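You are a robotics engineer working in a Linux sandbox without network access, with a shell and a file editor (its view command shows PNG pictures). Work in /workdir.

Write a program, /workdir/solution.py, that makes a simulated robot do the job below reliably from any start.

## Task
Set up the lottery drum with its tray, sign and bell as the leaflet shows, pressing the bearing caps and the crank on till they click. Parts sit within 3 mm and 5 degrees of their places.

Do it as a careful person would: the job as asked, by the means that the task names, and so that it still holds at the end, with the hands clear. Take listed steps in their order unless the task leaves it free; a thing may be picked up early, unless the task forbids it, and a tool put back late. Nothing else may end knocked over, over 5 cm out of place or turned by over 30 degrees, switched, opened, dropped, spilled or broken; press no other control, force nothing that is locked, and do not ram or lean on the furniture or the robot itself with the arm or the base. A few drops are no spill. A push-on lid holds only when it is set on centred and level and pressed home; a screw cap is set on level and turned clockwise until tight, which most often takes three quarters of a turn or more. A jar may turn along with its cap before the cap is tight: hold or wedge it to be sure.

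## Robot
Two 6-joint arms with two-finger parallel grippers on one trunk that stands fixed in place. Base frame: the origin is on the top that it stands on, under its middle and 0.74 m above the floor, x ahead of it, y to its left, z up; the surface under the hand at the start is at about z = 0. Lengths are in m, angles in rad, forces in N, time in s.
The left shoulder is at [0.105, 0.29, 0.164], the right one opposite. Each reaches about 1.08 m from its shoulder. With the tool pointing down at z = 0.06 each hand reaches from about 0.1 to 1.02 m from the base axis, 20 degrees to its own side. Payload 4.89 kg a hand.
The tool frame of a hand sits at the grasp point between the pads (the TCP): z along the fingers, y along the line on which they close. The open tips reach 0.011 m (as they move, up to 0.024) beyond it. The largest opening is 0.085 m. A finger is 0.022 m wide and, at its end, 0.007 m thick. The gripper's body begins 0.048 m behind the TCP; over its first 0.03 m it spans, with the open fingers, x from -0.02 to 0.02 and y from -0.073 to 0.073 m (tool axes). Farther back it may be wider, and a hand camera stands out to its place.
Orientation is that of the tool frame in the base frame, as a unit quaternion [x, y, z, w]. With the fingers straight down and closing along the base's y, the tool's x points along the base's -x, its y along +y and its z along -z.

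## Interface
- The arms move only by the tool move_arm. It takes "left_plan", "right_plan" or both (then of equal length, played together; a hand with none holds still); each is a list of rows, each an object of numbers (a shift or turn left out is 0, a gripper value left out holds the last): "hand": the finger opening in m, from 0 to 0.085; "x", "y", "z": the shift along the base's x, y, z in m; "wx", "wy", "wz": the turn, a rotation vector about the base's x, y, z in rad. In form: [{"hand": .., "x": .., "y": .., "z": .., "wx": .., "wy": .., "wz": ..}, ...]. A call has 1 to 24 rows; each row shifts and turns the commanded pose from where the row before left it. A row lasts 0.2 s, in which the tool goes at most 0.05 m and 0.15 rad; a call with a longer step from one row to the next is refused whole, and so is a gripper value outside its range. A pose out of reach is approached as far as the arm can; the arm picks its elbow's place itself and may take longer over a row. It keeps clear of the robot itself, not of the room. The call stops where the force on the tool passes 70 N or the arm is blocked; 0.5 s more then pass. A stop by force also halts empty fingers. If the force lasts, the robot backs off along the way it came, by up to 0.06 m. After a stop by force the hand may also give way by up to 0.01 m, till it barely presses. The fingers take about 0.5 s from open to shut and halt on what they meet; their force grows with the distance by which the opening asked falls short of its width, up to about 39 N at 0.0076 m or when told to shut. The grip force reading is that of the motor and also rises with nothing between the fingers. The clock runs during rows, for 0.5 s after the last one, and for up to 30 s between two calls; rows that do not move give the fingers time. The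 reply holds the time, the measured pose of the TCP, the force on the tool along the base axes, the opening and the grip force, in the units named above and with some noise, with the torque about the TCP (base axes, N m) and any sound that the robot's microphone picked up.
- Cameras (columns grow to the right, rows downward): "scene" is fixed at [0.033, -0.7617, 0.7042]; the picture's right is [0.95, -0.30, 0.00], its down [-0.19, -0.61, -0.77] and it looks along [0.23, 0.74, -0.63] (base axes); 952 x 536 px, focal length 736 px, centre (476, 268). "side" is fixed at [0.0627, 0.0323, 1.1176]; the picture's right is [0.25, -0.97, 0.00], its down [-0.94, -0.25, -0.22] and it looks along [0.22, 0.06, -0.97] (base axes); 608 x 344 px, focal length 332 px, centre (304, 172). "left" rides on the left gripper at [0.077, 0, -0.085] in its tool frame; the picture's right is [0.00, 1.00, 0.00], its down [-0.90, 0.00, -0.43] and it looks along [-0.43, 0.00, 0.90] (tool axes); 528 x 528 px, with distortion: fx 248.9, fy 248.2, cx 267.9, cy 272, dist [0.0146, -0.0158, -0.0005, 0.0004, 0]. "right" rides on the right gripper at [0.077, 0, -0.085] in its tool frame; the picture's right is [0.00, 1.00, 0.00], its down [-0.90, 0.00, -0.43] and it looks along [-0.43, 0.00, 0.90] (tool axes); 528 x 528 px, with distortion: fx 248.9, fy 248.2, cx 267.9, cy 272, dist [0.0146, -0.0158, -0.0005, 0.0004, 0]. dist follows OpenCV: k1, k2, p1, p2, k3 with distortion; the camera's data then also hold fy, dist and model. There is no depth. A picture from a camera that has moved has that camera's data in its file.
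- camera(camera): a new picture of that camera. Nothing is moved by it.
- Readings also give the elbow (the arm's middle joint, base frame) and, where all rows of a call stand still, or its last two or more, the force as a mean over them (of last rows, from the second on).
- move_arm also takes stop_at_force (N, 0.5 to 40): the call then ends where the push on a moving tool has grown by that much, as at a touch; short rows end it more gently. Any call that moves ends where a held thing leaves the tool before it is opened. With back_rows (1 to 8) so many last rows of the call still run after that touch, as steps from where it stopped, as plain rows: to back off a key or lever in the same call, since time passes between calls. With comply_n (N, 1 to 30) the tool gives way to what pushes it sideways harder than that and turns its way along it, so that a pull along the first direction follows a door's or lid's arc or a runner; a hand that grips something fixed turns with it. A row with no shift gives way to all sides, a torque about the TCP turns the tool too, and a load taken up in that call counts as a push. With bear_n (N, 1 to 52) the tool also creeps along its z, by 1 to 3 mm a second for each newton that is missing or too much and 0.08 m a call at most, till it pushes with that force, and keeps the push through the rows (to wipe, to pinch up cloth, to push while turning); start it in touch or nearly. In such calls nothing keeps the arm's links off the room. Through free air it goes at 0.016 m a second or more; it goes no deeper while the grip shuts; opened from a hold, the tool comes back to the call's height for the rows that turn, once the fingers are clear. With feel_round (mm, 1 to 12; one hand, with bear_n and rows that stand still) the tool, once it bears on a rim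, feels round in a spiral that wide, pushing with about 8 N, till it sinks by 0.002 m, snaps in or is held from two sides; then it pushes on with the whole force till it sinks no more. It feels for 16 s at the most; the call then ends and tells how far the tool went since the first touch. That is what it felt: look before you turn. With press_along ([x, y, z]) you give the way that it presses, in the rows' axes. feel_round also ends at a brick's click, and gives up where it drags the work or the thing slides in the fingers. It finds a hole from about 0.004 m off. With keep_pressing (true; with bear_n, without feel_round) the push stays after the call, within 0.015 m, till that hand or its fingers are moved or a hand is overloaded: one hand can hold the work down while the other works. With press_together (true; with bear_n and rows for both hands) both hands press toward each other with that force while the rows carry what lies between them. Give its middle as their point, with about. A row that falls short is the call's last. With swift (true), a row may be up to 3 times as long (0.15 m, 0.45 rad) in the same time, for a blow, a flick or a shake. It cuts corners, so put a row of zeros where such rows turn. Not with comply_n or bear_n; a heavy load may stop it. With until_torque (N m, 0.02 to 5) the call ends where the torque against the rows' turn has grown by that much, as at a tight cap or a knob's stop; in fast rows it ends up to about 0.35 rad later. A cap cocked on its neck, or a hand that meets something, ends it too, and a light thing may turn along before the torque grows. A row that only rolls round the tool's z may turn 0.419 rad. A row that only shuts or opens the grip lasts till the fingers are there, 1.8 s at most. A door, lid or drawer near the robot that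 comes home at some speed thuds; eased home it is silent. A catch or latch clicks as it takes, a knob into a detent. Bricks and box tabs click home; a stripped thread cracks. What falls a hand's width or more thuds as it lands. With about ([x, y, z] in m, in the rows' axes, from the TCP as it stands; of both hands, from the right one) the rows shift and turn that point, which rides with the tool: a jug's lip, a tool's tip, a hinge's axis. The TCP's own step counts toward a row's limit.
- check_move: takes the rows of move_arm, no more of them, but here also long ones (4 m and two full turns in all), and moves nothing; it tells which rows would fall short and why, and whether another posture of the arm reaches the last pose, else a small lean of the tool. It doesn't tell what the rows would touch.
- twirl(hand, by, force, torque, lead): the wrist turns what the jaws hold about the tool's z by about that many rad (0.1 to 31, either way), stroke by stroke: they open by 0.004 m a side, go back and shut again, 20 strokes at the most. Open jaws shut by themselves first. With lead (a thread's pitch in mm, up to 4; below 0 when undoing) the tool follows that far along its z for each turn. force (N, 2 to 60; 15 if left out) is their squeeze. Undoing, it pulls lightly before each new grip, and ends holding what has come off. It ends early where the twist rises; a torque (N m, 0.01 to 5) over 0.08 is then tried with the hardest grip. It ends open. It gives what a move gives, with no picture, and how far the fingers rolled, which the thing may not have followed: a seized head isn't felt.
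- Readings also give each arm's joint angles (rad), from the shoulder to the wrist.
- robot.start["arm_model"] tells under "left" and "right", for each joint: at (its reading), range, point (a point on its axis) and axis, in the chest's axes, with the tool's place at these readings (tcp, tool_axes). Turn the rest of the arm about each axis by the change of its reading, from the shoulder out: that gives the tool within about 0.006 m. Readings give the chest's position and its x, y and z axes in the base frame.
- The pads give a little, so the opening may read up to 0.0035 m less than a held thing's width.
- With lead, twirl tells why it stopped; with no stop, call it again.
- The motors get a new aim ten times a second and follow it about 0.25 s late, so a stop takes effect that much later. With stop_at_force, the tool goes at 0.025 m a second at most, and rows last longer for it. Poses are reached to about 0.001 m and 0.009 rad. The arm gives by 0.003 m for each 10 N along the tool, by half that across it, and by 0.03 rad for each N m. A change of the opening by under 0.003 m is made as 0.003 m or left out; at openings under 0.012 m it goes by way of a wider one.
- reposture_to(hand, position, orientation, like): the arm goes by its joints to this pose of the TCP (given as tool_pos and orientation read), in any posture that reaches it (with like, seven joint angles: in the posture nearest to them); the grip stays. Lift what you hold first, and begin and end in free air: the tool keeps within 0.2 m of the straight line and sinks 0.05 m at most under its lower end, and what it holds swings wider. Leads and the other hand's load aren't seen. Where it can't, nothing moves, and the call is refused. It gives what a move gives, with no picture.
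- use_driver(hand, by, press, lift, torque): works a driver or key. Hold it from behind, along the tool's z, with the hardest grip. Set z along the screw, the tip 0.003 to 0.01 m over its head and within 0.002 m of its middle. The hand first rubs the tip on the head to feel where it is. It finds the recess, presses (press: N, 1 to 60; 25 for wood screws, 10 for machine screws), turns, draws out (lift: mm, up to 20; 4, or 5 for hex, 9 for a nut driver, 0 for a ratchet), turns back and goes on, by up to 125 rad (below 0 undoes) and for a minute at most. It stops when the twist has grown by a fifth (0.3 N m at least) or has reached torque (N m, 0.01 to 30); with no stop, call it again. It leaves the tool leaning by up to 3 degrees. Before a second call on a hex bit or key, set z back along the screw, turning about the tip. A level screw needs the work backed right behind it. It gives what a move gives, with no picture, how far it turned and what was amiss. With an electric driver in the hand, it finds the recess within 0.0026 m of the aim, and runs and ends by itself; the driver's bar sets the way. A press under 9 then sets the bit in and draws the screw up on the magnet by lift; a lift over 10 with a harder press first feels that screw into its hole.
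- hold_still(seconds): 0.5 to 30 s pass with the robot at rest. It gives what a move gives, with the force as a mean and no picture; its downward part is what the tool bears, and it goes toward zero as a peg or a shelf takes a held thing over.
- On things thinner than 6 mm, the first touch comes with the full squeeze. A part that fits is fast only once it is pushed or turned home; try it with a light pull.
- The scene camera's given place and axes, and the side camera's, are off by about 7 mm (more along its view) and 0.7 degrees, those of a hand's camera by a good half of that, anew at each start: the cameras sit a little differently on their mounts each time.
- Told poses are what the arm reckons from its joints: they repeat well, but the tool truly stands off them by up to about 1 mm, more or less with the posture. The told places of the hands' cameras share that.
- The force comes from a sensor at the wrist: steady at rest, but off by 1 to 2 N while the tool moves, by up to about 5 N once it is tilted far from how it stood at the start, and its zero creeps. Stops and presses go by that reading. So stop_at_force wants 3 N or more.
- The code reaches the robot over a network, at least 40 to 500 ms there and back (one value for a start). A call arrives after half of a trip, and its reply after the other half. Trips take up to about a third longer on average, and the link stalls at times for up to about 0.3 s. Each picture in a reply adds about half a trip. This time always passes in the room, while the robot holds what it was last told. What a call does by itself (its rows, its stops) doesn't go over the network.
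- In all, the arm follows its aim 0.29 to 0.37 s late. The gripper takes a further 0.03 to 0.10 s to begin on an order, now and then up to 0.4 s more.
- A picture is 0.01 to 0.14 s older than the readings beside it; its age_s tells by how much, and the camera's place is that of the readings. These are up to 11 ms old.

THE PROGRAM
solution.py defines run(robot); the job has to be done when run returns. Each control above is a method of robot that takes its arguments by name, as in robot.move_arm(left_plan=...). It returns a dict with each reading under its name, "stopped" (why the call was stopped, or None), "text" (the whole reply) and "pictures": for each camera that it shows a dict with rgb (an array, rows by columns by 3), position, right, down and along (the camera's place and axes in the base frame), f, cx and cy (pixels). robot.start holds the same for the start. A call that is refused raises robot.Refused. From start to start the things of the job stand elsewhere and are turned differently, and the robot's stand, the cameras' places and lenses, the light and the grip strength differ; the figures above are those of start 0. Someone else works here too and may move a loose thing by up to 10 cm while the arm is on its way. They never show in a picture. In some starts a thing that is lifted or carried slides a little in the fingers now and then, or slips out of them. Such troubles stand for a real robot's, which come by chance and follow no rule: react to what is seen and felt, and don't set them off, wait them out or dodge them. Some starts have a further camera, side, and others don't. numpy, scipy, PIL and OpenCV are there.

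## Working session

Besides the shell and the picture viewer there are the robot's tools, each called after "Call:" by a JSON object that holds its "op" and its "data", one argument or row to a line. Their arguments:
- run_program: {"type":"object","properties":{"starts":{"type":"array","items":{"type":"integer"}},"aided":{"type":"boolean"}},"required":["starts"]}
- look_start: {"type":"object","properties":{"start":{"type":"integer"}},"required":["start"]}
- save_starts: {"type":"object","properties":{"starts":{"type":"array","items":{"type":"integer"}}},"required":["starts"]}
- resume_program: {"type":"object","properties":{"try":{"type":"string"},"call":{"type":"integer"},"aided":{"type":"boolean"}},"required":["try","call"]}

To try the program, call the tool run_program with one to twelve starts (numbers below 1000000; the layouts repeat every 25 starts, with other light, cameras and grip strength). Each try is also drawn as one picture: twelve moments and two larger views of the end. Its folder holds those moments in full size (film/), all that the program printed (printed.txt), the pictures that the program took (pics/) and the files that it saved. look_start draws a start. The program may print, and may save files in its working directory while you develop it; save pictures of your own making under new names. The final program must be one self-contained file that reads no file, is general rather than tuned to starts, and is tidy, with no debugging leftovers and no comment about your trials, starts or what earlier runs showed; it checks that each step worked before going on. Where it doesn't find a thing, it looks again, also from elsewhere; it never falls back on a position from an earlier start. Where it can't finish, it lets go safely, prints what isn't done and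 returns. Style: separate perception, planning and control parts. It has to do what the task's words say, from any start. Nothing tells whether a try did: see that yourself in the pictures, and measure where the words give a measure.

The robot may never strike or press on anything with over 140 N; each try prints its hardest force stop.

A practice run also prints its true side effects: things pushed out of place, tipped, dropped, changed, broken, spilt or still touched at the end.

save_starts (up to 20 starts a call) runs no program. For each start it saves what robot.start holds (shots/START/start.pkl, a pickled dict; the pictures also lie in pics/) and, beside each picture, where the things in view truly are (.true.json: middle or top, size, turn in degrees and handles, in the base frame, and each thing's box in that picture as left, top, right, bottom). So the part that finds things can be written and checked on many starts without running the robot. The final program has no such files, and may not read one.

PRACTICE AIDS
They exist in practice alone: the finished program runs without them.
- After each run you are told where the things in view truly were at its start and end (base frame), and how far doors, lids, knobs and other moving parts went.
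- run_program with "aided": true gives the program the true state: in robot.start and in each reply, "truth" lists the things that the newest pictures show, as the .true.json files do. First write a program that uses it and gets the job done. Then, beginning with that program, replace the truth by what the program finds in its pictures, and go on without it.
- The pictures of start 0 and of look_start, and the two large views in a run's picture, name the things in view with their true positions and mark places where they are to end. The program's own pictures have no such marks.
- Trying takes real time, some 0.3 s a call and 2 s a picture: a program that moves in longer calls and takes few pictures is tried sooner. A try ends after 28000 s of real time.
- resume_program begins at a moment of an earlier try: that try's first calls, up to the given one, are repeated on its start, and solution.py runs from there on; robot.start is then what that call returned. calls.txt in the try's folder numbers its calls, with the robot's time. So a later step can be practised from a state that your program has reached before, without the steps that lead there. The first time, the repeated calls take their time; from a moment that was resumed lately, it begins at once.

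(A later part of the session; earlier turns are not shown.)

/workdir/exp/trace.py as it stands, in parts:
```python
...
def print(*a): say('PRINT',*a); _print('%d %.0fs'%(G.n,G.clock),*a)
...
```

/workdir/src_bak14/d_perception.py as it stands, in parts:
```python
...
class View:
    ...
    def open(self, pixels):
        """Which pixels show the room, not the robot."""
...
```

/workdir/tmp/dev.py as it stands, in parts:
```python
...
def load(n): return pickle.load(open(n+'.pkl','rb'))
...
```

View /workdir/runs/045_start63/film.png

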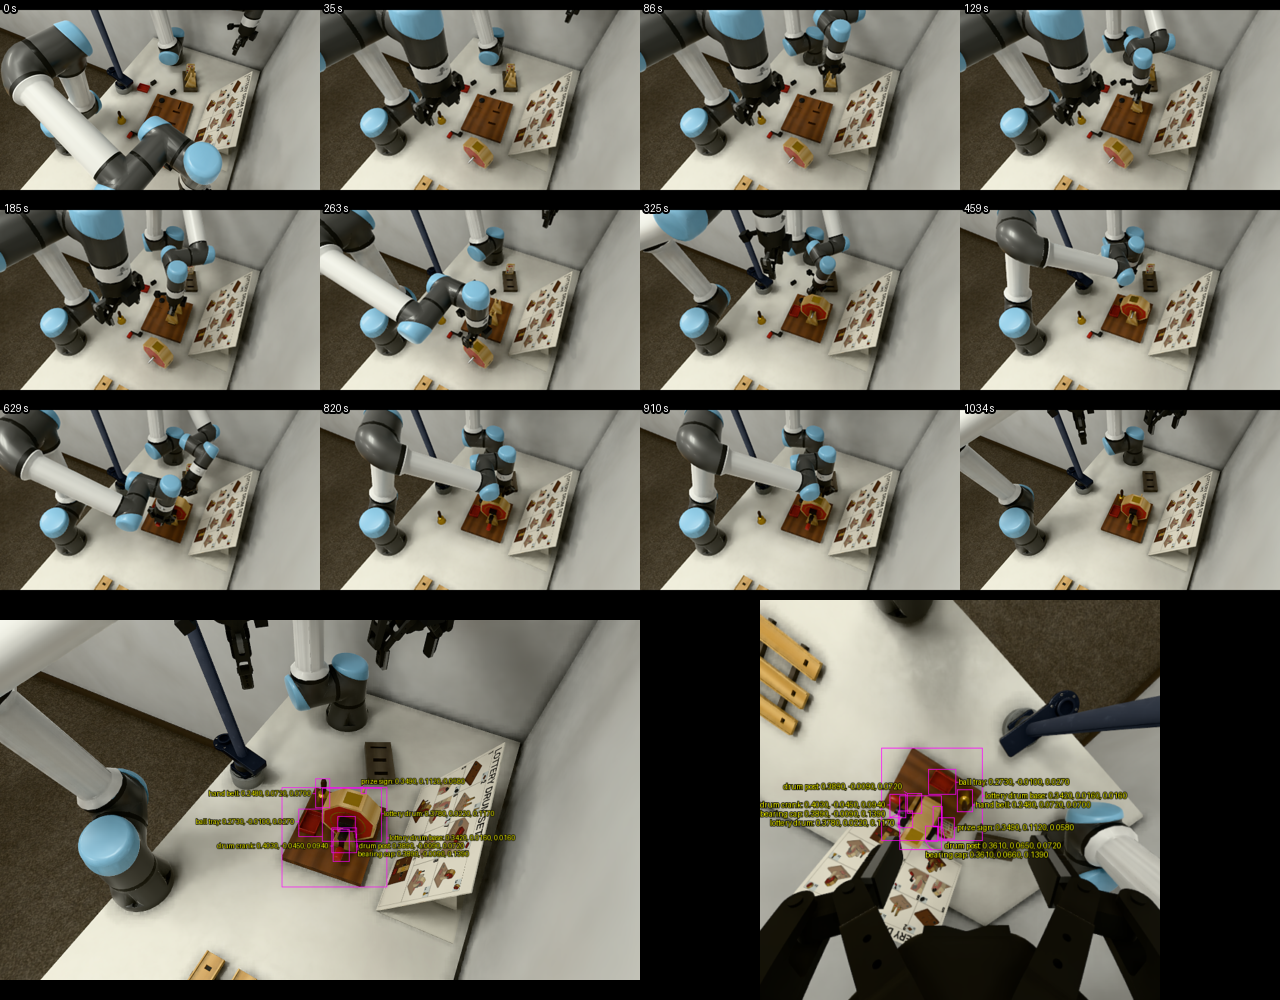

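```bash
cd /workdir && python - <<'EOF'
import numpy as np
D={201:(87,304,-5,308,66,306,24,302,-54),183:(-159,290,31,224,5,260,20,333,48),184:(73,172,-43,192,25,181,-15,158,-89),49:(12,368,85,438,100,397,91,320,74),62:(10,360,54,430,68,390,60,313,46),63:(-70,378,22,403,-45,389,-9,361,65),64:(75,263,-43,281,25,271,-15,250,-90),66:(-179,215,-20,143,-21,184,-20,263,-19),68:(-95,382,-70,375,-141,379,-100,387,-22),72:(25,341,7,405,37,368,20,297,-14),73:(-96,346,-25,338,-95,343,-55,351,23),186:(-179,321,-16,250,-17,291,-16,370,-15)}
for s,v in D.items():
    a=np.radians(v[0]); R=np.array([[np.cos(a),np.sin(a)],[-np.sin(a),np.cos(a)]]); P=np.reshape(v[1:],(4,2))@R.T
    lat=P[1,1]-np.mean(P[[0,2,3],1]); print(s,'crank-drum along axle %.1f'%(P[1,0]-P[0,0]),'roll ≈ %.1f°'%np.degrees(np.arcsin(lat/23)))
EOF
cat tmp/pics.py; for s in 183 184 49 63 73; do echo == $s; cat runs/045_start$s/printed.txt; ls runs/045_start$s/pics | grep -v json | tr '\n' ' '; echo; done
```

```text
201 crank-drum along axle 71.1 roll ≈ 0.2°
183 crank-drum along axle 70.9 roll ≈ 2.3°
184 crank-drum along axle 70.9 roll ≈ 2.3°
49 crank-drum along axle 71.6 roll ≈ 1.1°
62 crank-drum along axle 71.4 roll ≈ 3.3°
63 crank-drum along axle 71.5 roll ≈ 2.7°
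64 crank-drum along axle 70.3 roll ≈ 0.6°
66 crank-drum along axle 72.0 roll ≈ -0.1°
68 crank-drum along axle 71.3 roll ≈ -2.3°
72 crank-drum along axle 70.7 roll ≈ 0.4°
73 crank-drum along axle 70.5 roll ≈ -1.7°
186 crank-drum along axle 71.0 roll ≈ -0.0°
import sys,glob,os,cv2,numpy as np
def table(r,s):
    d='/workdir/runs/%03d_start%d'%(r,s); calls=[int(l.split()[0]) for l in open(d+'/calls.txt') if l.split()[3]=='camera']
    fs=sorted((f for f in glob.glob(d+'/pics/*.png') if not os.path.basename(f).startswith('000')),key=lambda f:int(os.path.basename(f).split('_')[0]))
    assert len(fs)==len(calls),(len(fs),len(calls)); return dict(zip(calls,fs))
if __name__=='__main__':
    tiles=[]; crop=os.environ.get('CROP')
    for a in sys.argv[1:]:
        r,s,*ns=map(int,a.split(':')); T=table(r,s)
        for n in ns:
            k=min(T,key=lambda k:abs(k-n)); im=cv2.imread(T[k])
            if crop: im=im[210:470,138:398]; im=(255*(im/255)**0.6).astype(np.uint8)
            im=cv2.resize(im,(440,440),interpolation=cv2.INTER_AREA); cv2.putText(im,'%d %d %s'%(s,k,os.path.basename(T[k])),(5,20),0,0.6,(0,0,255),2); tiles.append(im)
    tiles+=[tiles[0]*0]*(-len(tiles)%4)
    cv2.imwrite('/workdir/tmp/o.png',np.vstack([np.hstack(tiles[i:i+4]) for i in range(0,len(tiles),4)]))
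== 183
cap 1: the left hand was stopped on its way down.
The lottery drum is set up.
000_left.png 000_right.png 000_scene.png 000_side.png 002_left.png 003_right.png 006_right.png 010_right.png 013_right.png 020_right.png 024_right.png 027_right.png 036_left.png 040_left.png 043_left.png 049_left.png 052_left.png 059_left.png 069_left.png 073_left.png 083_left.png 087_left.png 089_left.png 096_left.png 103_left.png 107_left.png 117_left.png 123_right.png 127_right.png 133_right.png 143_right.png 146_right.png 156_right.png 161_right.png 163_right.png 170_right.png 178_right.png 181_right.png 192_right.png 197_left.png 201_left.png 207_left.png 214_left.png 220_left.png 222_left.png 249_left.png 253_left.png 259_left.png 265_left.png 268_left.png 314_left.png 317_left.png 322_left.png 324_left.png 336_left.png 339_left.png 344_right.png 347_right.png 354_right.png 362_left.png 364_left.png 367_right.png 370_right.png 415_right.png 418_right.png 424_left.png 425_left.png 436_left.png 440_left.png 445_left.png 446_left.png 457_left.png 460_left.png 461_left.png 462_right.png 465_left.png 467_left.png 474_left.png 481_left.png 484_left.png 494_left.png 499_right.png 501_right.png 506_right.png 514_right.png 518_right.png 527_right.png 531_right.png 537_right.png 543_right.png 550_right.png 553_right.png 556_right.png 
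== 184
tray: it is not between the fingers.
The lottery drum is set up.
000_left.png 000_right.png 000_scene.png 000_side.png 002_left.png 003_right.png 007_right.png 010_right.png 017_right.png 024_right.png 028_right.png 032_right.png 041_left.png 045_left.png 049_left.png 055_left.png 058_left.png 065_left.png 073_left.png 077_left.png 088_left.png 091_left.png 094_left.png 101_left.png 108_left.png 111_left.png 122_left.png 127_left.png 131_left.png 135_left.png 141_left.png 145_left.png 150_left.png 154_left.png 159_left.png 163_left.png 169_left.png 176_left.png 180_left.png 189_left.png 195_right.png 197_right.png 204_right.png 211_right.png 214_right.png 225_right.png 230_left.png 233_left.png 239_left.png 248_left.png 250_left.png 277_right.png 280_right.png 286_right.png 293_right.png 295_right.png 315_right.png 318_right.png 324_left.png 325_left.png 338_left.png 343_left.png 346_left.png 347_left.png 359_left.png 363_left.png 371_left.png 374_left.png 380_left.png 390_right.png 392_right.png 395_left.png 397_left.png 439_left.png 442_left.png 448_left.png 449_left.png 461_left.png 466_left.png 467_left.png 468_right.png 471_left.png 473_left.png 479_left.png 488_left.png 491_left.png 500_left.png 505_left.png 507_left.png 513_left.png 520_left.png 523_left.png 533_left.png 539_left.png 543_left.png 548_left.png 553_left.png 556_left.png 557_left.png 569_left.png 572_left.png 575_left.png 576_left.png 587_left.png 591_left.png 
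== 49
crank: it is not between the fingers.
The lottery drum is set up.
000_left.png 000_right.png 000_scene.png 000_side.png 002_left.png 003_right.png 006_right.png 010_right.png 016_right.png 022_right.png 026_right.png 029_right.png 038_left.png 042_left.png 045_left.png 051_left.png 054_left.png 061_left.png 068_left.png 072_left.png 083_left.png 087_left.png 089_left.png 096_left.png 103_left.png 107_left.png 124_left.png 129_left.png 132_left.png 139_left.png 148_left.png 152_left.png 162_left.png 167_right.png 169_right.png 176_right.png 185_right.png 187_right.png 224_right.png 229_right.png 231_right.png 238_right.png 245_right.png 247_right.png 293_right.png 296_right.png 302_right.png 311_right.png 313_right.png 332_right.png 337_right.png 345_left.png 347_left.png 359_left.png 364_left.png 370_right.png 373_right.png 379_right.png 385_right.png 389_right.png 393_right.png 397_right.png 403_right.png 406_right.png 412_left.png 415_left.png 422_left.png 431_right.png 433_right.png 436_left.png 438_left.png 482_left.png 485_left.png 490_left.png 491_left.png 502_left.png 505_left.png 509_left.png 510_left.png 519_left.png 522_left.png 523_left.png 524_right.png 527_left.png 529_left.png 535_left.png 542_left.png 545_left.png 554_left.png 559_right.png 561_right.png 567_right.png 574_right.png 577_right.png 586_right.png 590_right.png 594_right.png 599_right.png 605_right.png 
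== 63
cap 2: the cap 2 is not where it was.
The lottery drum is set up.
000_left.png 000_right.png 000_scene.png 000_side.png 002_left.png 003_right.png 007_right.png 010_right.png 014_right.png 020_right.png 024_right.png 027_right.png 037_left.png 040_left.png 044_left.png 052_left.png 053_left.png 060_left.png 069_left.png 073_left.png 084_left.png 089_left.png 091_left.png 098_left.png 107_left.png 110_left.png 121_left.png 126_right.png 130_right.png 136_right.png 145_right.png 148_right.png 158_right.png 162_right.png 164_right.png 170_right.png 177_right.png 179_right.png 190_right.png 196_left.png 198_left.png 205_left.png 212_left.png 214_left.png 241_right.png 244_right.png 249_right.png 256_right.png 262_right.png 269_right.png 275_right.png 279_right.png 285_right.png 291_right.png 293_right.png 315_right.png 318_right.png 324_left.png 325_left.png 337_left.png 340_left.png 343_left.png 344_left.png 356_left.png 359_left.png 364_right.png 367_right.png 374_right.png 383_left.png 385_left.png 388_right.png 390_right.png 435_right.png 438_right.png 443_left.png 444_left.png 456_left.png 459_left.png 463_left.png 464_left.png 475_left.png 479_left.png 480_left.png 481_right.png 487_right.png 489_right.png 495_right.png 504_right.png 507_right.png 578_right.png 582_right.png 584_right.png 590_right.png 598_right.png 602_right.png 611_right.png 617_right.png 621_right.png 624_right.png 627_right.png 633_left.png 634_left.png 646_left.png 650_left.png 
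== 73
bell: the bell is not where it was.
The lottery drum is set up.
000_left.png 000_right.png 000_scene.png 000_side.png 002_left.png 003_right.png 006_right.png 010_right.png 014_right.png 020_right.png 024_right.png 027_right.png 037_left.png 040_left.png 044_left.png 050_left.png 053_left.png 060_left.png 067_left.png 071_left.png 082_left.png 085_left.png 088_left.png 095_left.png 102_left.png 106_left.png 116_left.png 122_right.png 125_right.png 132_right.png 139_right.png 142_right.png 171_right.png 175_right.png 177_right.png 183_right.png 190_right.png 192_right.png 203_right.png 210_left.png 214_left.png 220_left.png 228_left.png 230_left.png 256_right.png 259_right.png 266_right.png 272_right.png 274_right.png 305_right.png 308_right.png 315_left.png 316_left.png 327_left.png 331_left.png 335_left.png 337_left.png 349_left.png 352_left.png 358_right.png 361_right.png 368_right.png 376_left.png 378_left.png 381_right.png 384_right.png 424_right.png 427_right.png 433_left.png 434_left.png 446_left.png 449_left.png 452_left.png 453_left.png 465_left.png 468_left.png 469_left.png 470_right.png 474_left.png 476_left.png 482_left.png 489_left.png 493_left.png 506_left.png 511_right.png 513_right.png 517_right.png 521_right.png 525_right.png 529_right.png 532_right.png 534_right.png 541_right.png 549_right.png 552_right.png 561_right.png 568_right.png 572_right.png 575_right.png 580_right.png 587_left.png 588_left.png 600_left.png 603_left.png 
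```

View /workdir/runs/045_start183/film.png

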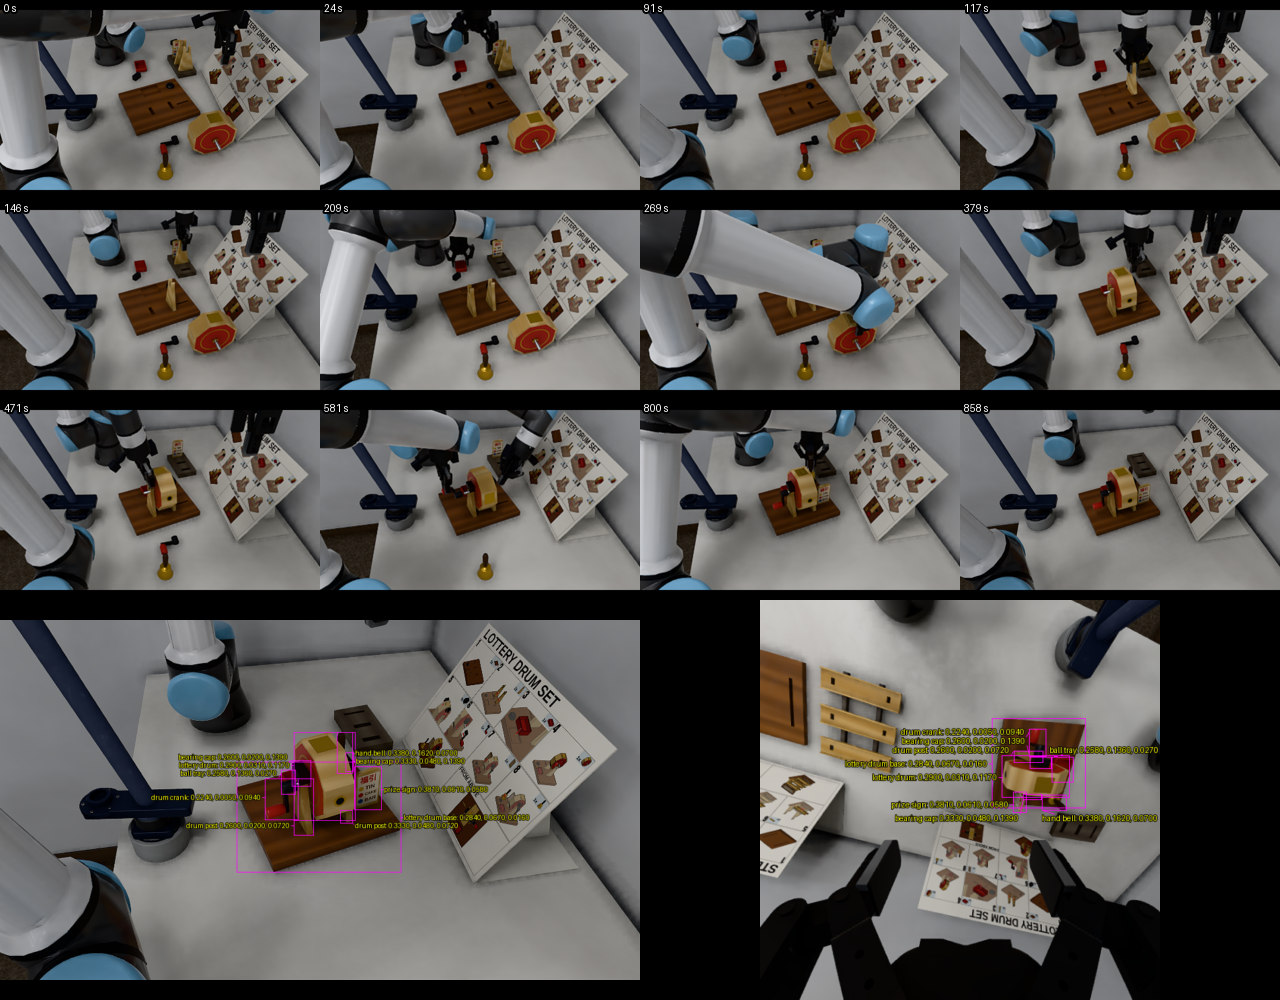

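```bash
cd /workdir && python - <<'EOF'
import cv2,numpy as np
L=[(183,['192_right','197_left','201_left','207_left']),(184,['131_left','135_left','141_left','145_left']),(49,['373_right','379_right','385_right','389_right']),(63,['241_right','244_right']),(73,['511_right','513_right'])]
t=[]
for s,fs in L:
    for f in fs:
        im=cv2.resize(cv2.imread(f'runs/045_start{s}/pics/{f}.png'),(400,400),interpolation=cv2.INTER_AREA); cv2.putText(im,f'{s} {f}',(5,20),0,0.6,(0,0,255),2); t.append(im)
cv2.imwrite('tmp/o.png',np.vstack([np.hstack(t[i:i+4]) for i in range(0,len(t),4)]))
EOF
sed -n 165,205p runs/045_start183/calls.txt | tr '\n' ';'
```

```text
165 312.5 s check_move;166 315.7 s move_arm;167 315.8 s camera;168 321.5 s move_arm;169 323.3 s move_arm;170 323.4 s camera;171 324.9 s move_arm;172 327.6 s move_arm;173 328.8 s move_arm;174 330.0 s move_arm;175 331.1 s move_arm;176 331.2 s camera;177 333.4 s move_arm;178 334.5 s move_arm;179 336.3 s move_arm;180 336.7 s check_move;181 340.5 s move_arm;182 340.6 s camera;183 343.3 s move_arm;184 344.7 s move_arm;185 345.8 s move_arm;186 346.0 s check_move;187 347.0 s move_arm;188 347.1 s camera;189 350.3 s move_arm;190 350.4 s camera;191 352.8 s move_arm;192 354.1 s move_arm;193 355.3 s move_arm;194 356.4 s move_arm;195 357.6 s move_arm;196 359.7 s move_arm;197 361.4 s move_arm;198 362.6 s move_arm;199 363.8 s move_arm;200 364.9 s move_arm;201 369.7 s move_arm;202 371.1 s move_arm;203 373.0 s move_arm;204 373.3 s check_move;205 374.8 s move_arm;
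```

View /workdir/tmp/o.png

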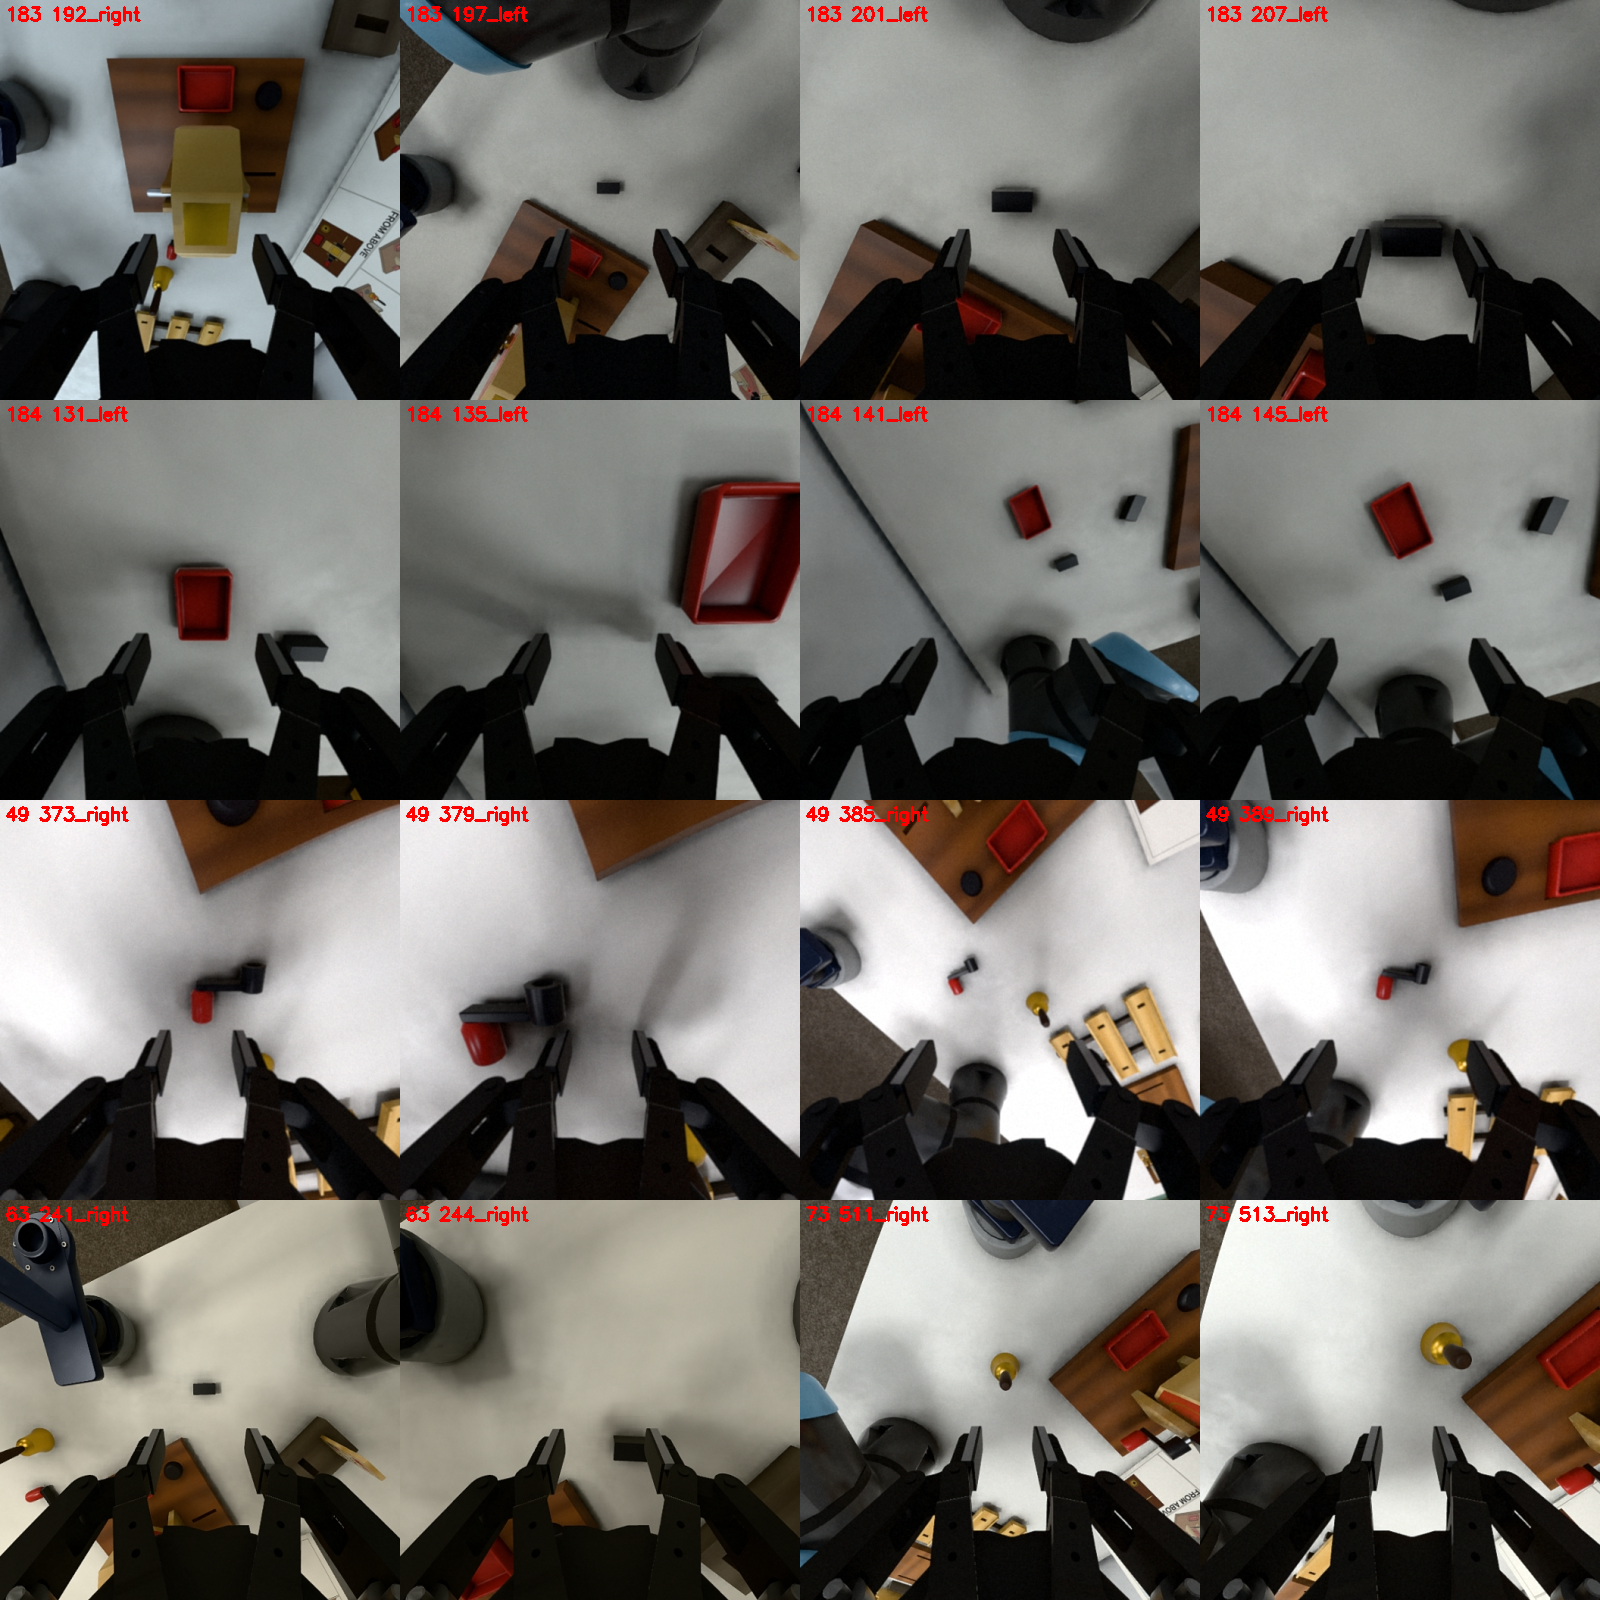

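```bash
cd /workdir && python - <<'EOF'
import cv2,numpy as np,json
t=[]
for f in ['214_left','220_left','222_left']:
    im=cv2.imread(f'runs/045_start183/pics/{f}.png'); im=(255*(im/255)**0.6).astype(np.uint8); cv2.putText(im,f,(5,20),0,0.6,(0,0,255),2); t.append(im)
    j=json.load(open(f'runs/045_start183/pics/{f}.json')); print(f,{k:j[k] for k in j if k in('position','along')})
cv2.imwrite('tmp/o.png',np.hstack(t))
EOF
grep -n "def seat" -A45 src/h_fitter.py; grep -n "def _bring\|def _carry\|def _approach" -A28 src/h_fitter.py | head -90; cat exp/trace.py
```

```text
214_left {'position': [0.2914, 0.0326, 0.3451], 'along': [0.1663, 0.0681, -0.9837]}
220_left {'position': [0.2924, 0.0331, 0.3446], 'along': [0.1573, 0.0691, -0.9852]}
222_left {'position': [0.2928, 0.033, 0.2941], 'along': [0.1579, 0.0687, -0.9851]}
161:    def seat(self, hand, target):
162-        """Lowers the held part into its place on the base and lets go."""
163-        name, relative = self.pilot.loads[hand].name, inverse(self.scene.poses["base"]) @ target
164-        hover = self._tool_for(hand, relative, 0.11 if name == "drum" else STEPS[name].entry + 0.025)
165-        self.lookout.measure("base", self._approach(hand, hover))
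166-        self._slide_in(hand, relative)
167-        self._let_go(hand, self.scene.poses["base"] @ relative, "base")
168-
169-    def press_cap(self, name):
170-        """Presses a seated cap down with the shut fingertips, harder and harder, until it clicks."""
171-        arms, clicks, lift = self.arms, self.arms.clicks, 0.025
172-        poses, costs = cap_presses(self.scene.seat(name), np.sign(STEPS[name].seat[0, 3]))
173-        hand, over = self.pilot.go_to_best(HANDS, [shift(z=lift) @ pose for pose in poses], costs, 0.0, 2 * MM)
174-        touched = arms.feel(hand, shift(z=-lift - 6 * MM) @ over, 5, 2 * MM)
175-        seated = touched and arms.pose(hand)[2, 3] < over[2, 3] - lift + 4 * MM
176-        for force in np.linspace(16, HARDEST_PRESS, 5) if seated else []:
177-            if arms.clicks == clicks:
178-                arms.bear(hand, -Z, force)
179-        arms.nudge({hand: 0.05 * Z}, 5)
180-        if arms.clicks == clicks:
181-            self.scene.doubtful.add(name)
182-            raise Trouble("it did not click" if seated else "it does not sit on its post")
183-
184-    def _push_on(self, hand, relative, stand):
185-        """Pushes the held crank along the axle against the other hand, the harder the farther on it is.
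186-
187-        Tells whether it went home; if not, it is drawn off again.
188-        """
189-        arms, helper, clicks, entry = self.arms, OTHER[hand], self.arms.clicks, STEPS["crank"].entry
190-        side, zeros = self.scene.poses["base"][:3, 0], {each: arms.force(each) for each in HANDS}
191-
192-        def left():
193-            return self._short_of(hand, relative) + (stand - arms.pose(helper))[:3, 3] @ side
194-
195-        for _ in range(45):
196-            push = (arms.force(hand) - zeros[hand]) @ side
197-            allowed = np.interp(left(), (4 * MM, 11 * MM), (HARDEST_PRESS, 10))
198-            if arms.clicks > clicks or push > allowed or left() < -7 * MM:
199-                break
200-            arms.creep(hand, -1.3 * MM * side, zeros[hand], stand)
201-        home = arms.clicks > clicks or (push > HARDEST_PRESS and left() < 2 * MM)
202-        arms.unload(zeros)
203-        for _ in range(0 if home else 16):
204-            if left() < entry + 2 * MM:
205-                arms.creep(hand, 2 * MM * side, zeros[hand], stand)
206-        return home
23:    def _approach(self, hand, goal, opening=None):
24-        """Brings a hand down to a pose after a look from above.  Gives that view and one from the pose."""
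25-        self.pilot.go_over(hand, goal, opening)
26-        views = [self.pilot.view(hand)]
27-        sunk = self._track(hand, views)
28-        self.lookout.review(views[0])
29-        self.pilot.come_down(hand, shift(z=sunk) @ goal)
30-        views.append(self.pilot.view(hand))
31-        self._track(hand, views)
32-        return views
33-
34-    def _track(self, hand, views):
35-        """Follows up where a held part is in the fingers.  Tells how much lower it hangs than it did."""
36-        load = self.pilot.loads[hand]
37-        if load is None:
38-            return 0.0
39-        if self.arms.opening(hand) < 0.4 * load.grasp.width:
40-            raise Trouble("the hand lost its hold")
41-        pose = slid_in_hand(load.shape, load.gripped, views)
42-        self.pilot.loads[hand] = load._replace(pose=pose)
43-        views[-1].loads = self.pilot.carried()
44-        return (self.arms.pose(hand) @ (load.pose - pose))[2, 3]
45-
46-    def _leave(self, hand, opening):
47-        self.arms.set_fingers(hand, opening)
48-        self.arms.straight(hand, backed_off(self.arms.aim[hand], STAND_OFF), 0.01)
49-
50-    def pick(self, name, carry):
51-        arms, scene, hand, grasp = self.arms, self.scene, carry.hand, carry.grasp
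import pickle,time,traceback,os
np.set_printoptions(precision=2,suppress=True,linewidth=200)
NAMES={'lottery drum base':'base','drum post':'post','prize sign':'sign','post rack':'rack','ball tray':'tray','bearing cap':'cap','hand bell':'bell','lottery drum':'drum','drum crank':'crank','lottery drum leaflet':'leaflet'}
KNOWN={'text','pictures','truth','clock','chest position','chest axes'}|{h+'_'+k for h in HANDS for k in('tool_pos','orientation','wrist_force','moment','width','gripper_force','joint angles','elbow')}
def heading(pose): return np.arctan2(pose[1,0],pose[0,0])
def six(D): return np.r_[D[:3,3]*1000,Rotation.from_matrix(D[:3,:3]).as_rotvec()/DEG].round(1)
def brief(r):
    return ' | '.join((a+': '+str(b))[:260] for a,b in r.items() if a not in KNOWN and b and 'joints allow' not in a and 'mean force' not in a and not a.startswith('stopped in')).replace("the force on the tool changed by as much as was asked; the commanded pose now lies on the row's line, as far along as the tool got",'force')
class G: limit=4200; cpu=1400; wall=5000; w0=time.time(); n=0; clock=0; last=[]; job=None; depth=0; pics=0; t0=time.process_time()
_print=print
def say(*a):
    with open('trace.txt','a') as f: _print('%4d %4.0fs'%(G.n,G.clock)+' '*G.depth,*a,file=f)
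def print(*a): say('PRINT',*a); _print('%d %.0fs'%(G.n,G.clock),*a)
class Spy:
    def __init__(s,robot): s.r=robot; s.start=robot.start; s.Refused=robot.Refused
    def __getattr__(s,k):
        f=getattr(s.r,k)
        def g(**kw):
            if G.clock>G.limit or time.process_time()-G.t0>G.cpu or time.time()-G.w0>G.wall: raise RuntimeError('time limit')
            G.n+=1; r=f(**kw); G.clock=r.get('clock',G.clock)
            if k=='camera':
                G.pics+=1; G.last=[t for t in r.get('truth') or [] if isinstance(t,dict) and 'centre' in t]
            if k=='move_arm' and (r['stopped'] and not(kw.get('stop_at_force')==6 and 'as much as was asked' in r['stopped'] and len(kw.get('left_plan') or kw['right_plan'])>13) or r.get('heard') or 'bear_n' in kw):
                say('  >',{a:b for a,b in kw.items() if 'plan' not in a and a!='press_along'},brief(r),*[np.array(r[h+'_wrist_force']) for h in HANDS if h+'_plan' in kw])
            return r
        return g
def truth(*kinds):
    sc=G.job.scene; B=inverse(sc.poses['base'])
    for t in G.last:
        if NAMES.get(t['name']) in kinds: say('  truth',NAMES[t['name']],(place(B,t['centre'])*1000).round(1),'yaw',round(wrap(t['yaw']*DEG-heading(sc.poses['base']))/DEG,1),'tilt',t['tilt'],t['foot_top_z'])
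def arg(a):
    if isinstance(a,str): return a
    if isinstance(a,Carry): return '%s w%.0f/%.0f slant %.0f cost %.2f'%(a.hand,a.grasp.width*1e3,a.opening*1e3,slant(a.target@a.grasp.tool)/DEG,a.cost)
    if isinstance(a,np.ndarray): return str((a[:3,3] if a.ndim==2 else a).round(3))+(' %.0fdeg'%(heading(a)/DEG) if a.ndim==2 else '')
    if isinstance(a,(float,np.floating)): return '%.3f'%a
    return ''
def wrap_method(cls,name,before=True,after=None):
    f=getattr(cls,name)
    def g(s,*a,**k):
        if before: say(name,*filter(None,map(arg,a)))
        G.depth+=1
        try: r=f(s,*a,**k)
        except Trouble as e:
            say('! %s: %s'%(name,e)); raise
        finally: G.depth-=1
        if after: after(s,r,*a)
        return r
    setattr(cls,name,g)
def wrap_func(name,after):
    f=globals()[name]
    def g(*a,**k):
        t=time.process_time(); r=f(*a,**k); after(r,time.process_time()-t,*a); return r
    globals()[name]=g
_measure=Lookout.measure
def measure(s,name,views):
    old=s.scene.poses[name]; shape=kind_of(name).shape
    try: _measure(s,name,views)
    finally:
        say('  measured',name,six(inverse(old)@s.scene.poses[name]),np.round(likeness(shape,s.scene.poses[name],views,s.scene.bodies(name)),2))
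        if name=='base': truth('base')
Lookout.measure=measure
wrap_method(Lookout,'_safe_pans',False,lambda s,r,h,v: say('  safe pans',h,np.round(r,2))); wrap_method(Lookout,'find'); wrap_method(Lookout,'_closer',True,lambda s,r,*a: say('  closer %.2f'%r[0],arg(r[1])))
LOG={}
_view=Pilot.view
def view(s,hand,picture=None):
    v=_view(s,hand,picture); v.n=G.n
    if hand not in HANDS: return v
    LOG[G.n,hand]=dict(hand=hand,read={k:x for k,x in s.arms.reading.items() if k not in('pictures','truth','arm_model')},mount=s.mounts[hand].copy(),poses=dict(s.scene.poses),holders=dict(s.scene.holders),loads={h:l and (l.name,l.pose,l.gripped,tuple(l.grasp),l.target) for h,l in s.loads.items()},truth=G.last)
    return v
Pilot.view=view
wrap_method(Lookout,'_search',False,lambda s,r,name,views,*a_: say('  search',name,len(views),*['%.2f%s'%(a,arg(b)) for a,b in r[:4]]))
wrap_method(Lookout,'look_at',False,lambda s,r,p,*a: say('  looked at',p.round(2),'from',r.eye.round(2)))
wrap_method(Lookout,'_calibrate',False,lambda s,r,h,e: say('  mount',h,six(s.pilot.mounts[h])))
_shows=Lookout.shows
def shows(s,name,views):
    r=_shows(s,name,views)
    if r<0.55 or s.scene.holders[name]: say('  shows',name,round(r,2),round(likeness(kind_of(name).shape,s.scene.poses[name],views,s.scene.bodies(name))[1],2))
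    if s.scene.holders[name]: truth(name.split()[0])
    return r
Lookout.shows=shows
wrap_method(Lookout,'drum_roll',False,lambda s,r,*a:(say('  drum roll',round(r/DEG,1)),truth('drum','crank')))
for m in 'pick set_down seat press_cap press_crank turn_drum shove'.split(): wrap_method(Fitter,m)
wrap_method(Pilot,'go_over',False); wrap_method(Pilot,'shun'); wrap_method(Pilot,'go_to_best',False)
_track=Fitter._track
def track(s,hand,views):
    t=time.process_time(); r=_track(s,hand,views); new=s.pilot.loads[hand]; T=s.arms.pose(hand)
    if new:
        c=place(T@new.pose,new.shape.centre)
        tr=[(((np.array(t['centre'])-c)*1000).round(1),t['tilt']) for t in G.last if NAMES.get(t['name'])==new.name.split()[0] and np.linalg.norm(c-t['centre'])<0.04]
        say('  slid',six(new.pose@inverse(new.gripped))[:3],'w %.1f'%(s.arms.opening(hand)*1e3),'truth-model',*tr,'%.1fs'%(time.process_time()-t))
    return r
Fitter._track=track
wrap_func('between_pads',lambda r,t,*a: say('  between fingers %.2f'%r))
def inseat(s,hand):
    l=s.pilot.loads[hand]; return (place(inverse(s.scene.poses['base'])@s.arms.pose(hand)@l.pose,(0,0,0))-STEPS[l.name].seat[:3,3])*1000
def _pecked(s,r,hand,rel,out):
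    l=s.pilot.loads[hand]; say('  peck',((rel-STEPS[l.name].seat)[:2,3]*1000).round(1),'-> %.1f'%(r*1000),inseat(s,hand).round(1)[:2],'F',(s.arms.force(hand)@s.scene.poses['base'][:3,:3]).round(1))
wrap_method(Fitter,'_peck',False,_pecked)
wrap_method(Fitter,'_slide_in',False)
wrap_method(Fitter,'_push_on',False,lambda s,r,*a: say('  home',r))
def _crept(s,r,hand,step,zero,stand):
    B=G.job.scene.poses['base'][:3,:3]
    say('  crept %.1f'%(step@B[:,0]*1000),inseat(G.job.fitter,hand).round(1),'F',((s.force(hand)-zero)@B).round(1),'helper',((s.pose(OTHER[hand])-stand)[:3,3]@B*1000).round(1),'w %.1f'%(s.opening(hand)*1e3))
wrap_method(Arms,'creep',False,_crept)
wrap_func('plan_carry',lambda r,t,*a: t>3 and say('  plan_carry',r and arg(r),'%.1fs'%t))
wrap_func('plan_relay',lambda r,t,*a: say('  plan_relay',r and arg(r),'%.1fs'%t))
wrap_func('plan_shove',lambda r,t,*a: say('  plan_shove',r and (r.hand,r.way,r.pushing),'%.1fs'%t))
wrap_func('hatch_contrasts',lambda r,t,*a: say('  hatch',r))
wrap_method(Lookout,'_right_way_up',False,lambda s,r,name,pose,views: say('  way up %.2f -> %.2f'%(pose[2,2],r[2,2])))
wrap_func('plan_stroke',lambda r,t,*a: say('  stroke',r and (r.hand,round(r.angle/DEG)),'%.1fs'%t))
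wrap_func('search_roll',lambda r,t,*a: say('  roll score %.2f %.1fs'%(r[0],t)))
def save(tag):
    j=G.job; sc=j.scene
    say('== checkpoint',tag,'cpu %.0f'%(time.process_time()-G.t0),'pics',G.pics)
    pickle.dump(dict(n=G.n,scene=vars(sc),mounts=j.pilot.mounts,aim=j.arms.aim,clicked=j.clicked,loads={h:l and (l.name,l.pose,l.gripped,tuple(l.grasp),l.target) for h,l in j.pilot.loads.items()}),open('%04d.pkl'%G.n,'wb'))
_persist=Job.persist
def persist(s,title,action):
    save('before '+title); return _persist(s,title,action)
Job.persist=persist
_init=Job.__init__
RESUME=None
def init(s,robot):
    _init(s,robot); G.job=s
    if RESUME:
        D=pickle.load(open(RESUME,'rb')); G.n=D['n']; vars(s.scene).update(D['scene']); s.pilot.mounts,s.arms.aim,s.clicked=D['mounts'],D['aim'],D['clicked']
        s.pilot.loads={h:l and Load(kind_of(l[0]).shape,l[1],l[2],l[0],Grasp(*l[3]),l[4]) for h,l in D['loads'].items()}; s.lookout.uncalibrated.clear()
        s.lookout.survey=lambda:None
Job.__init__=init
_run=run
def run(robot):
    try: _run(Spy(robot))
    except RuntimeError as e: print(e)
    except Exception: print(traceback.format_exc())
    pickle.dump(LOG,open('views.pkl','wb'))
    print('END %d calls %.0fs cpu %.0f'%(G.n,G.clock,time.process_time()-G.t0),'pics',G.pics)
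```

View /workdir/tmp/o.png

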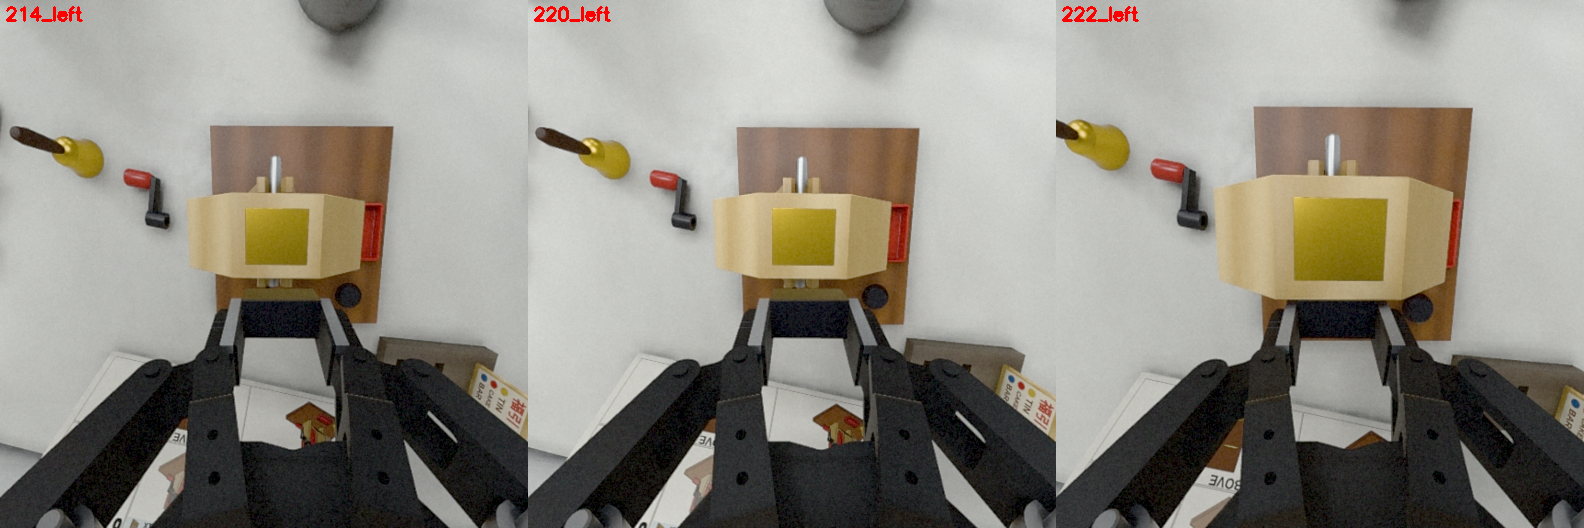

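```bash
cd /workdir && cmp solution.py solution_v4.py && cat > solution.py <<'EOF'
def run(robot):
    for key in ("stopped", "left_tool_pos", "left_orientation", "left_wrist_force", "left_moment", "left_width", "heard"):
        print(key, robot.start.get(key))
EOF
```

```text
(no output)
```

Call:
{"op": "resume_program", "data": {
  "try": "045_start183",
  "call": 183
}}

```text
start 183: the program ran to its end; ended at 343 s after 0 calls; force stops 0; side effects: lottery cap is still touched; picture: runs/046_start183/film.png
truly, at the start (base frame, m): lottery drum base middle [0.284, 0.067, 0.016], turned -159.0 degrees; drum post middle [0.401, 0.327, 0.074], turned 15.0 degrees; drum post middle [0.415, 0.273, 0.074], turned 15.0 degrees; lottery drum middle [0.45, -0.141, 0.069], turned 102.0 degrees; ball tray middle [0.211, 0.327, 0.01], turned -80.0 degrees; hand bell middle [0.299, -0.226, 0.048], turned 45.0 degrees; prize sign middle [0.387, 0.38, 0.06], turned 15.0 degrees; bearing cap middle [0.385, 0.537, 0.011], turned 29.0 degrees; bearing cap middle [0.196, 0.248, 0.011], turned -128.0 degrees; drum crank middle [0.318, -0.131, 0.011], turned -169.0 degrees; lottery drum leaflet middle [0.611, 0.101, 0.133], turned -82.0 degrees; post rack middle [0.401, 0.327, 0.012], turned -75.0 degrees
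truly, at the end (base frame, m): lottery drum base middle [0.284, 0.067, 0.016], turned -159.0 degrees; drum post middle [0.26, 0.02, 0.072], turned -69.0 degrees; drum post middle [0.333, 0.049, 0.072], turned -69.0 degrees; lottery drum middle [0.289, 0.032, 0.117], turned 116.0 degrees; ball tray middle [0.258, 0.136, 0.027], turned -159.0 degrees; hand bell middle [0.299, -0.226, 0.048], turned 45.0 degrees; prize sign middle [0.386, 0.381, 0.06], turned 16.0 degrees; bearing cap middle [0.385, 0.537, 0.011], turned 29.0 degrees; bearing cap middle [0.331, 0.049, 0.197], turned -69.0 degrees; drum crank middle [0.318, -0.131, 0.011], turned -169.0 degrees; lottery drum leaflet middle [0.611, 0.101, 0.133], turned -82.0 degrees; post rack middle [0.401, 0.328, 0.012], turned -74.0 degrees
stopped stopped in row 8 (left hand): the force on the tool changed by as much as was asked; the commanded pose now lies on the row's line, as far along as the tool got
left_tool_pos [0.3393, 0.0517, 0.2147]
left_orientation [-0.184, 0.974, -0.027, -0.131]
left_wrist_force [-0.6, -0.4, 0.7]
left_moment [0.15, -0.06, -0.03]
left_width 0.0373
heard None
```

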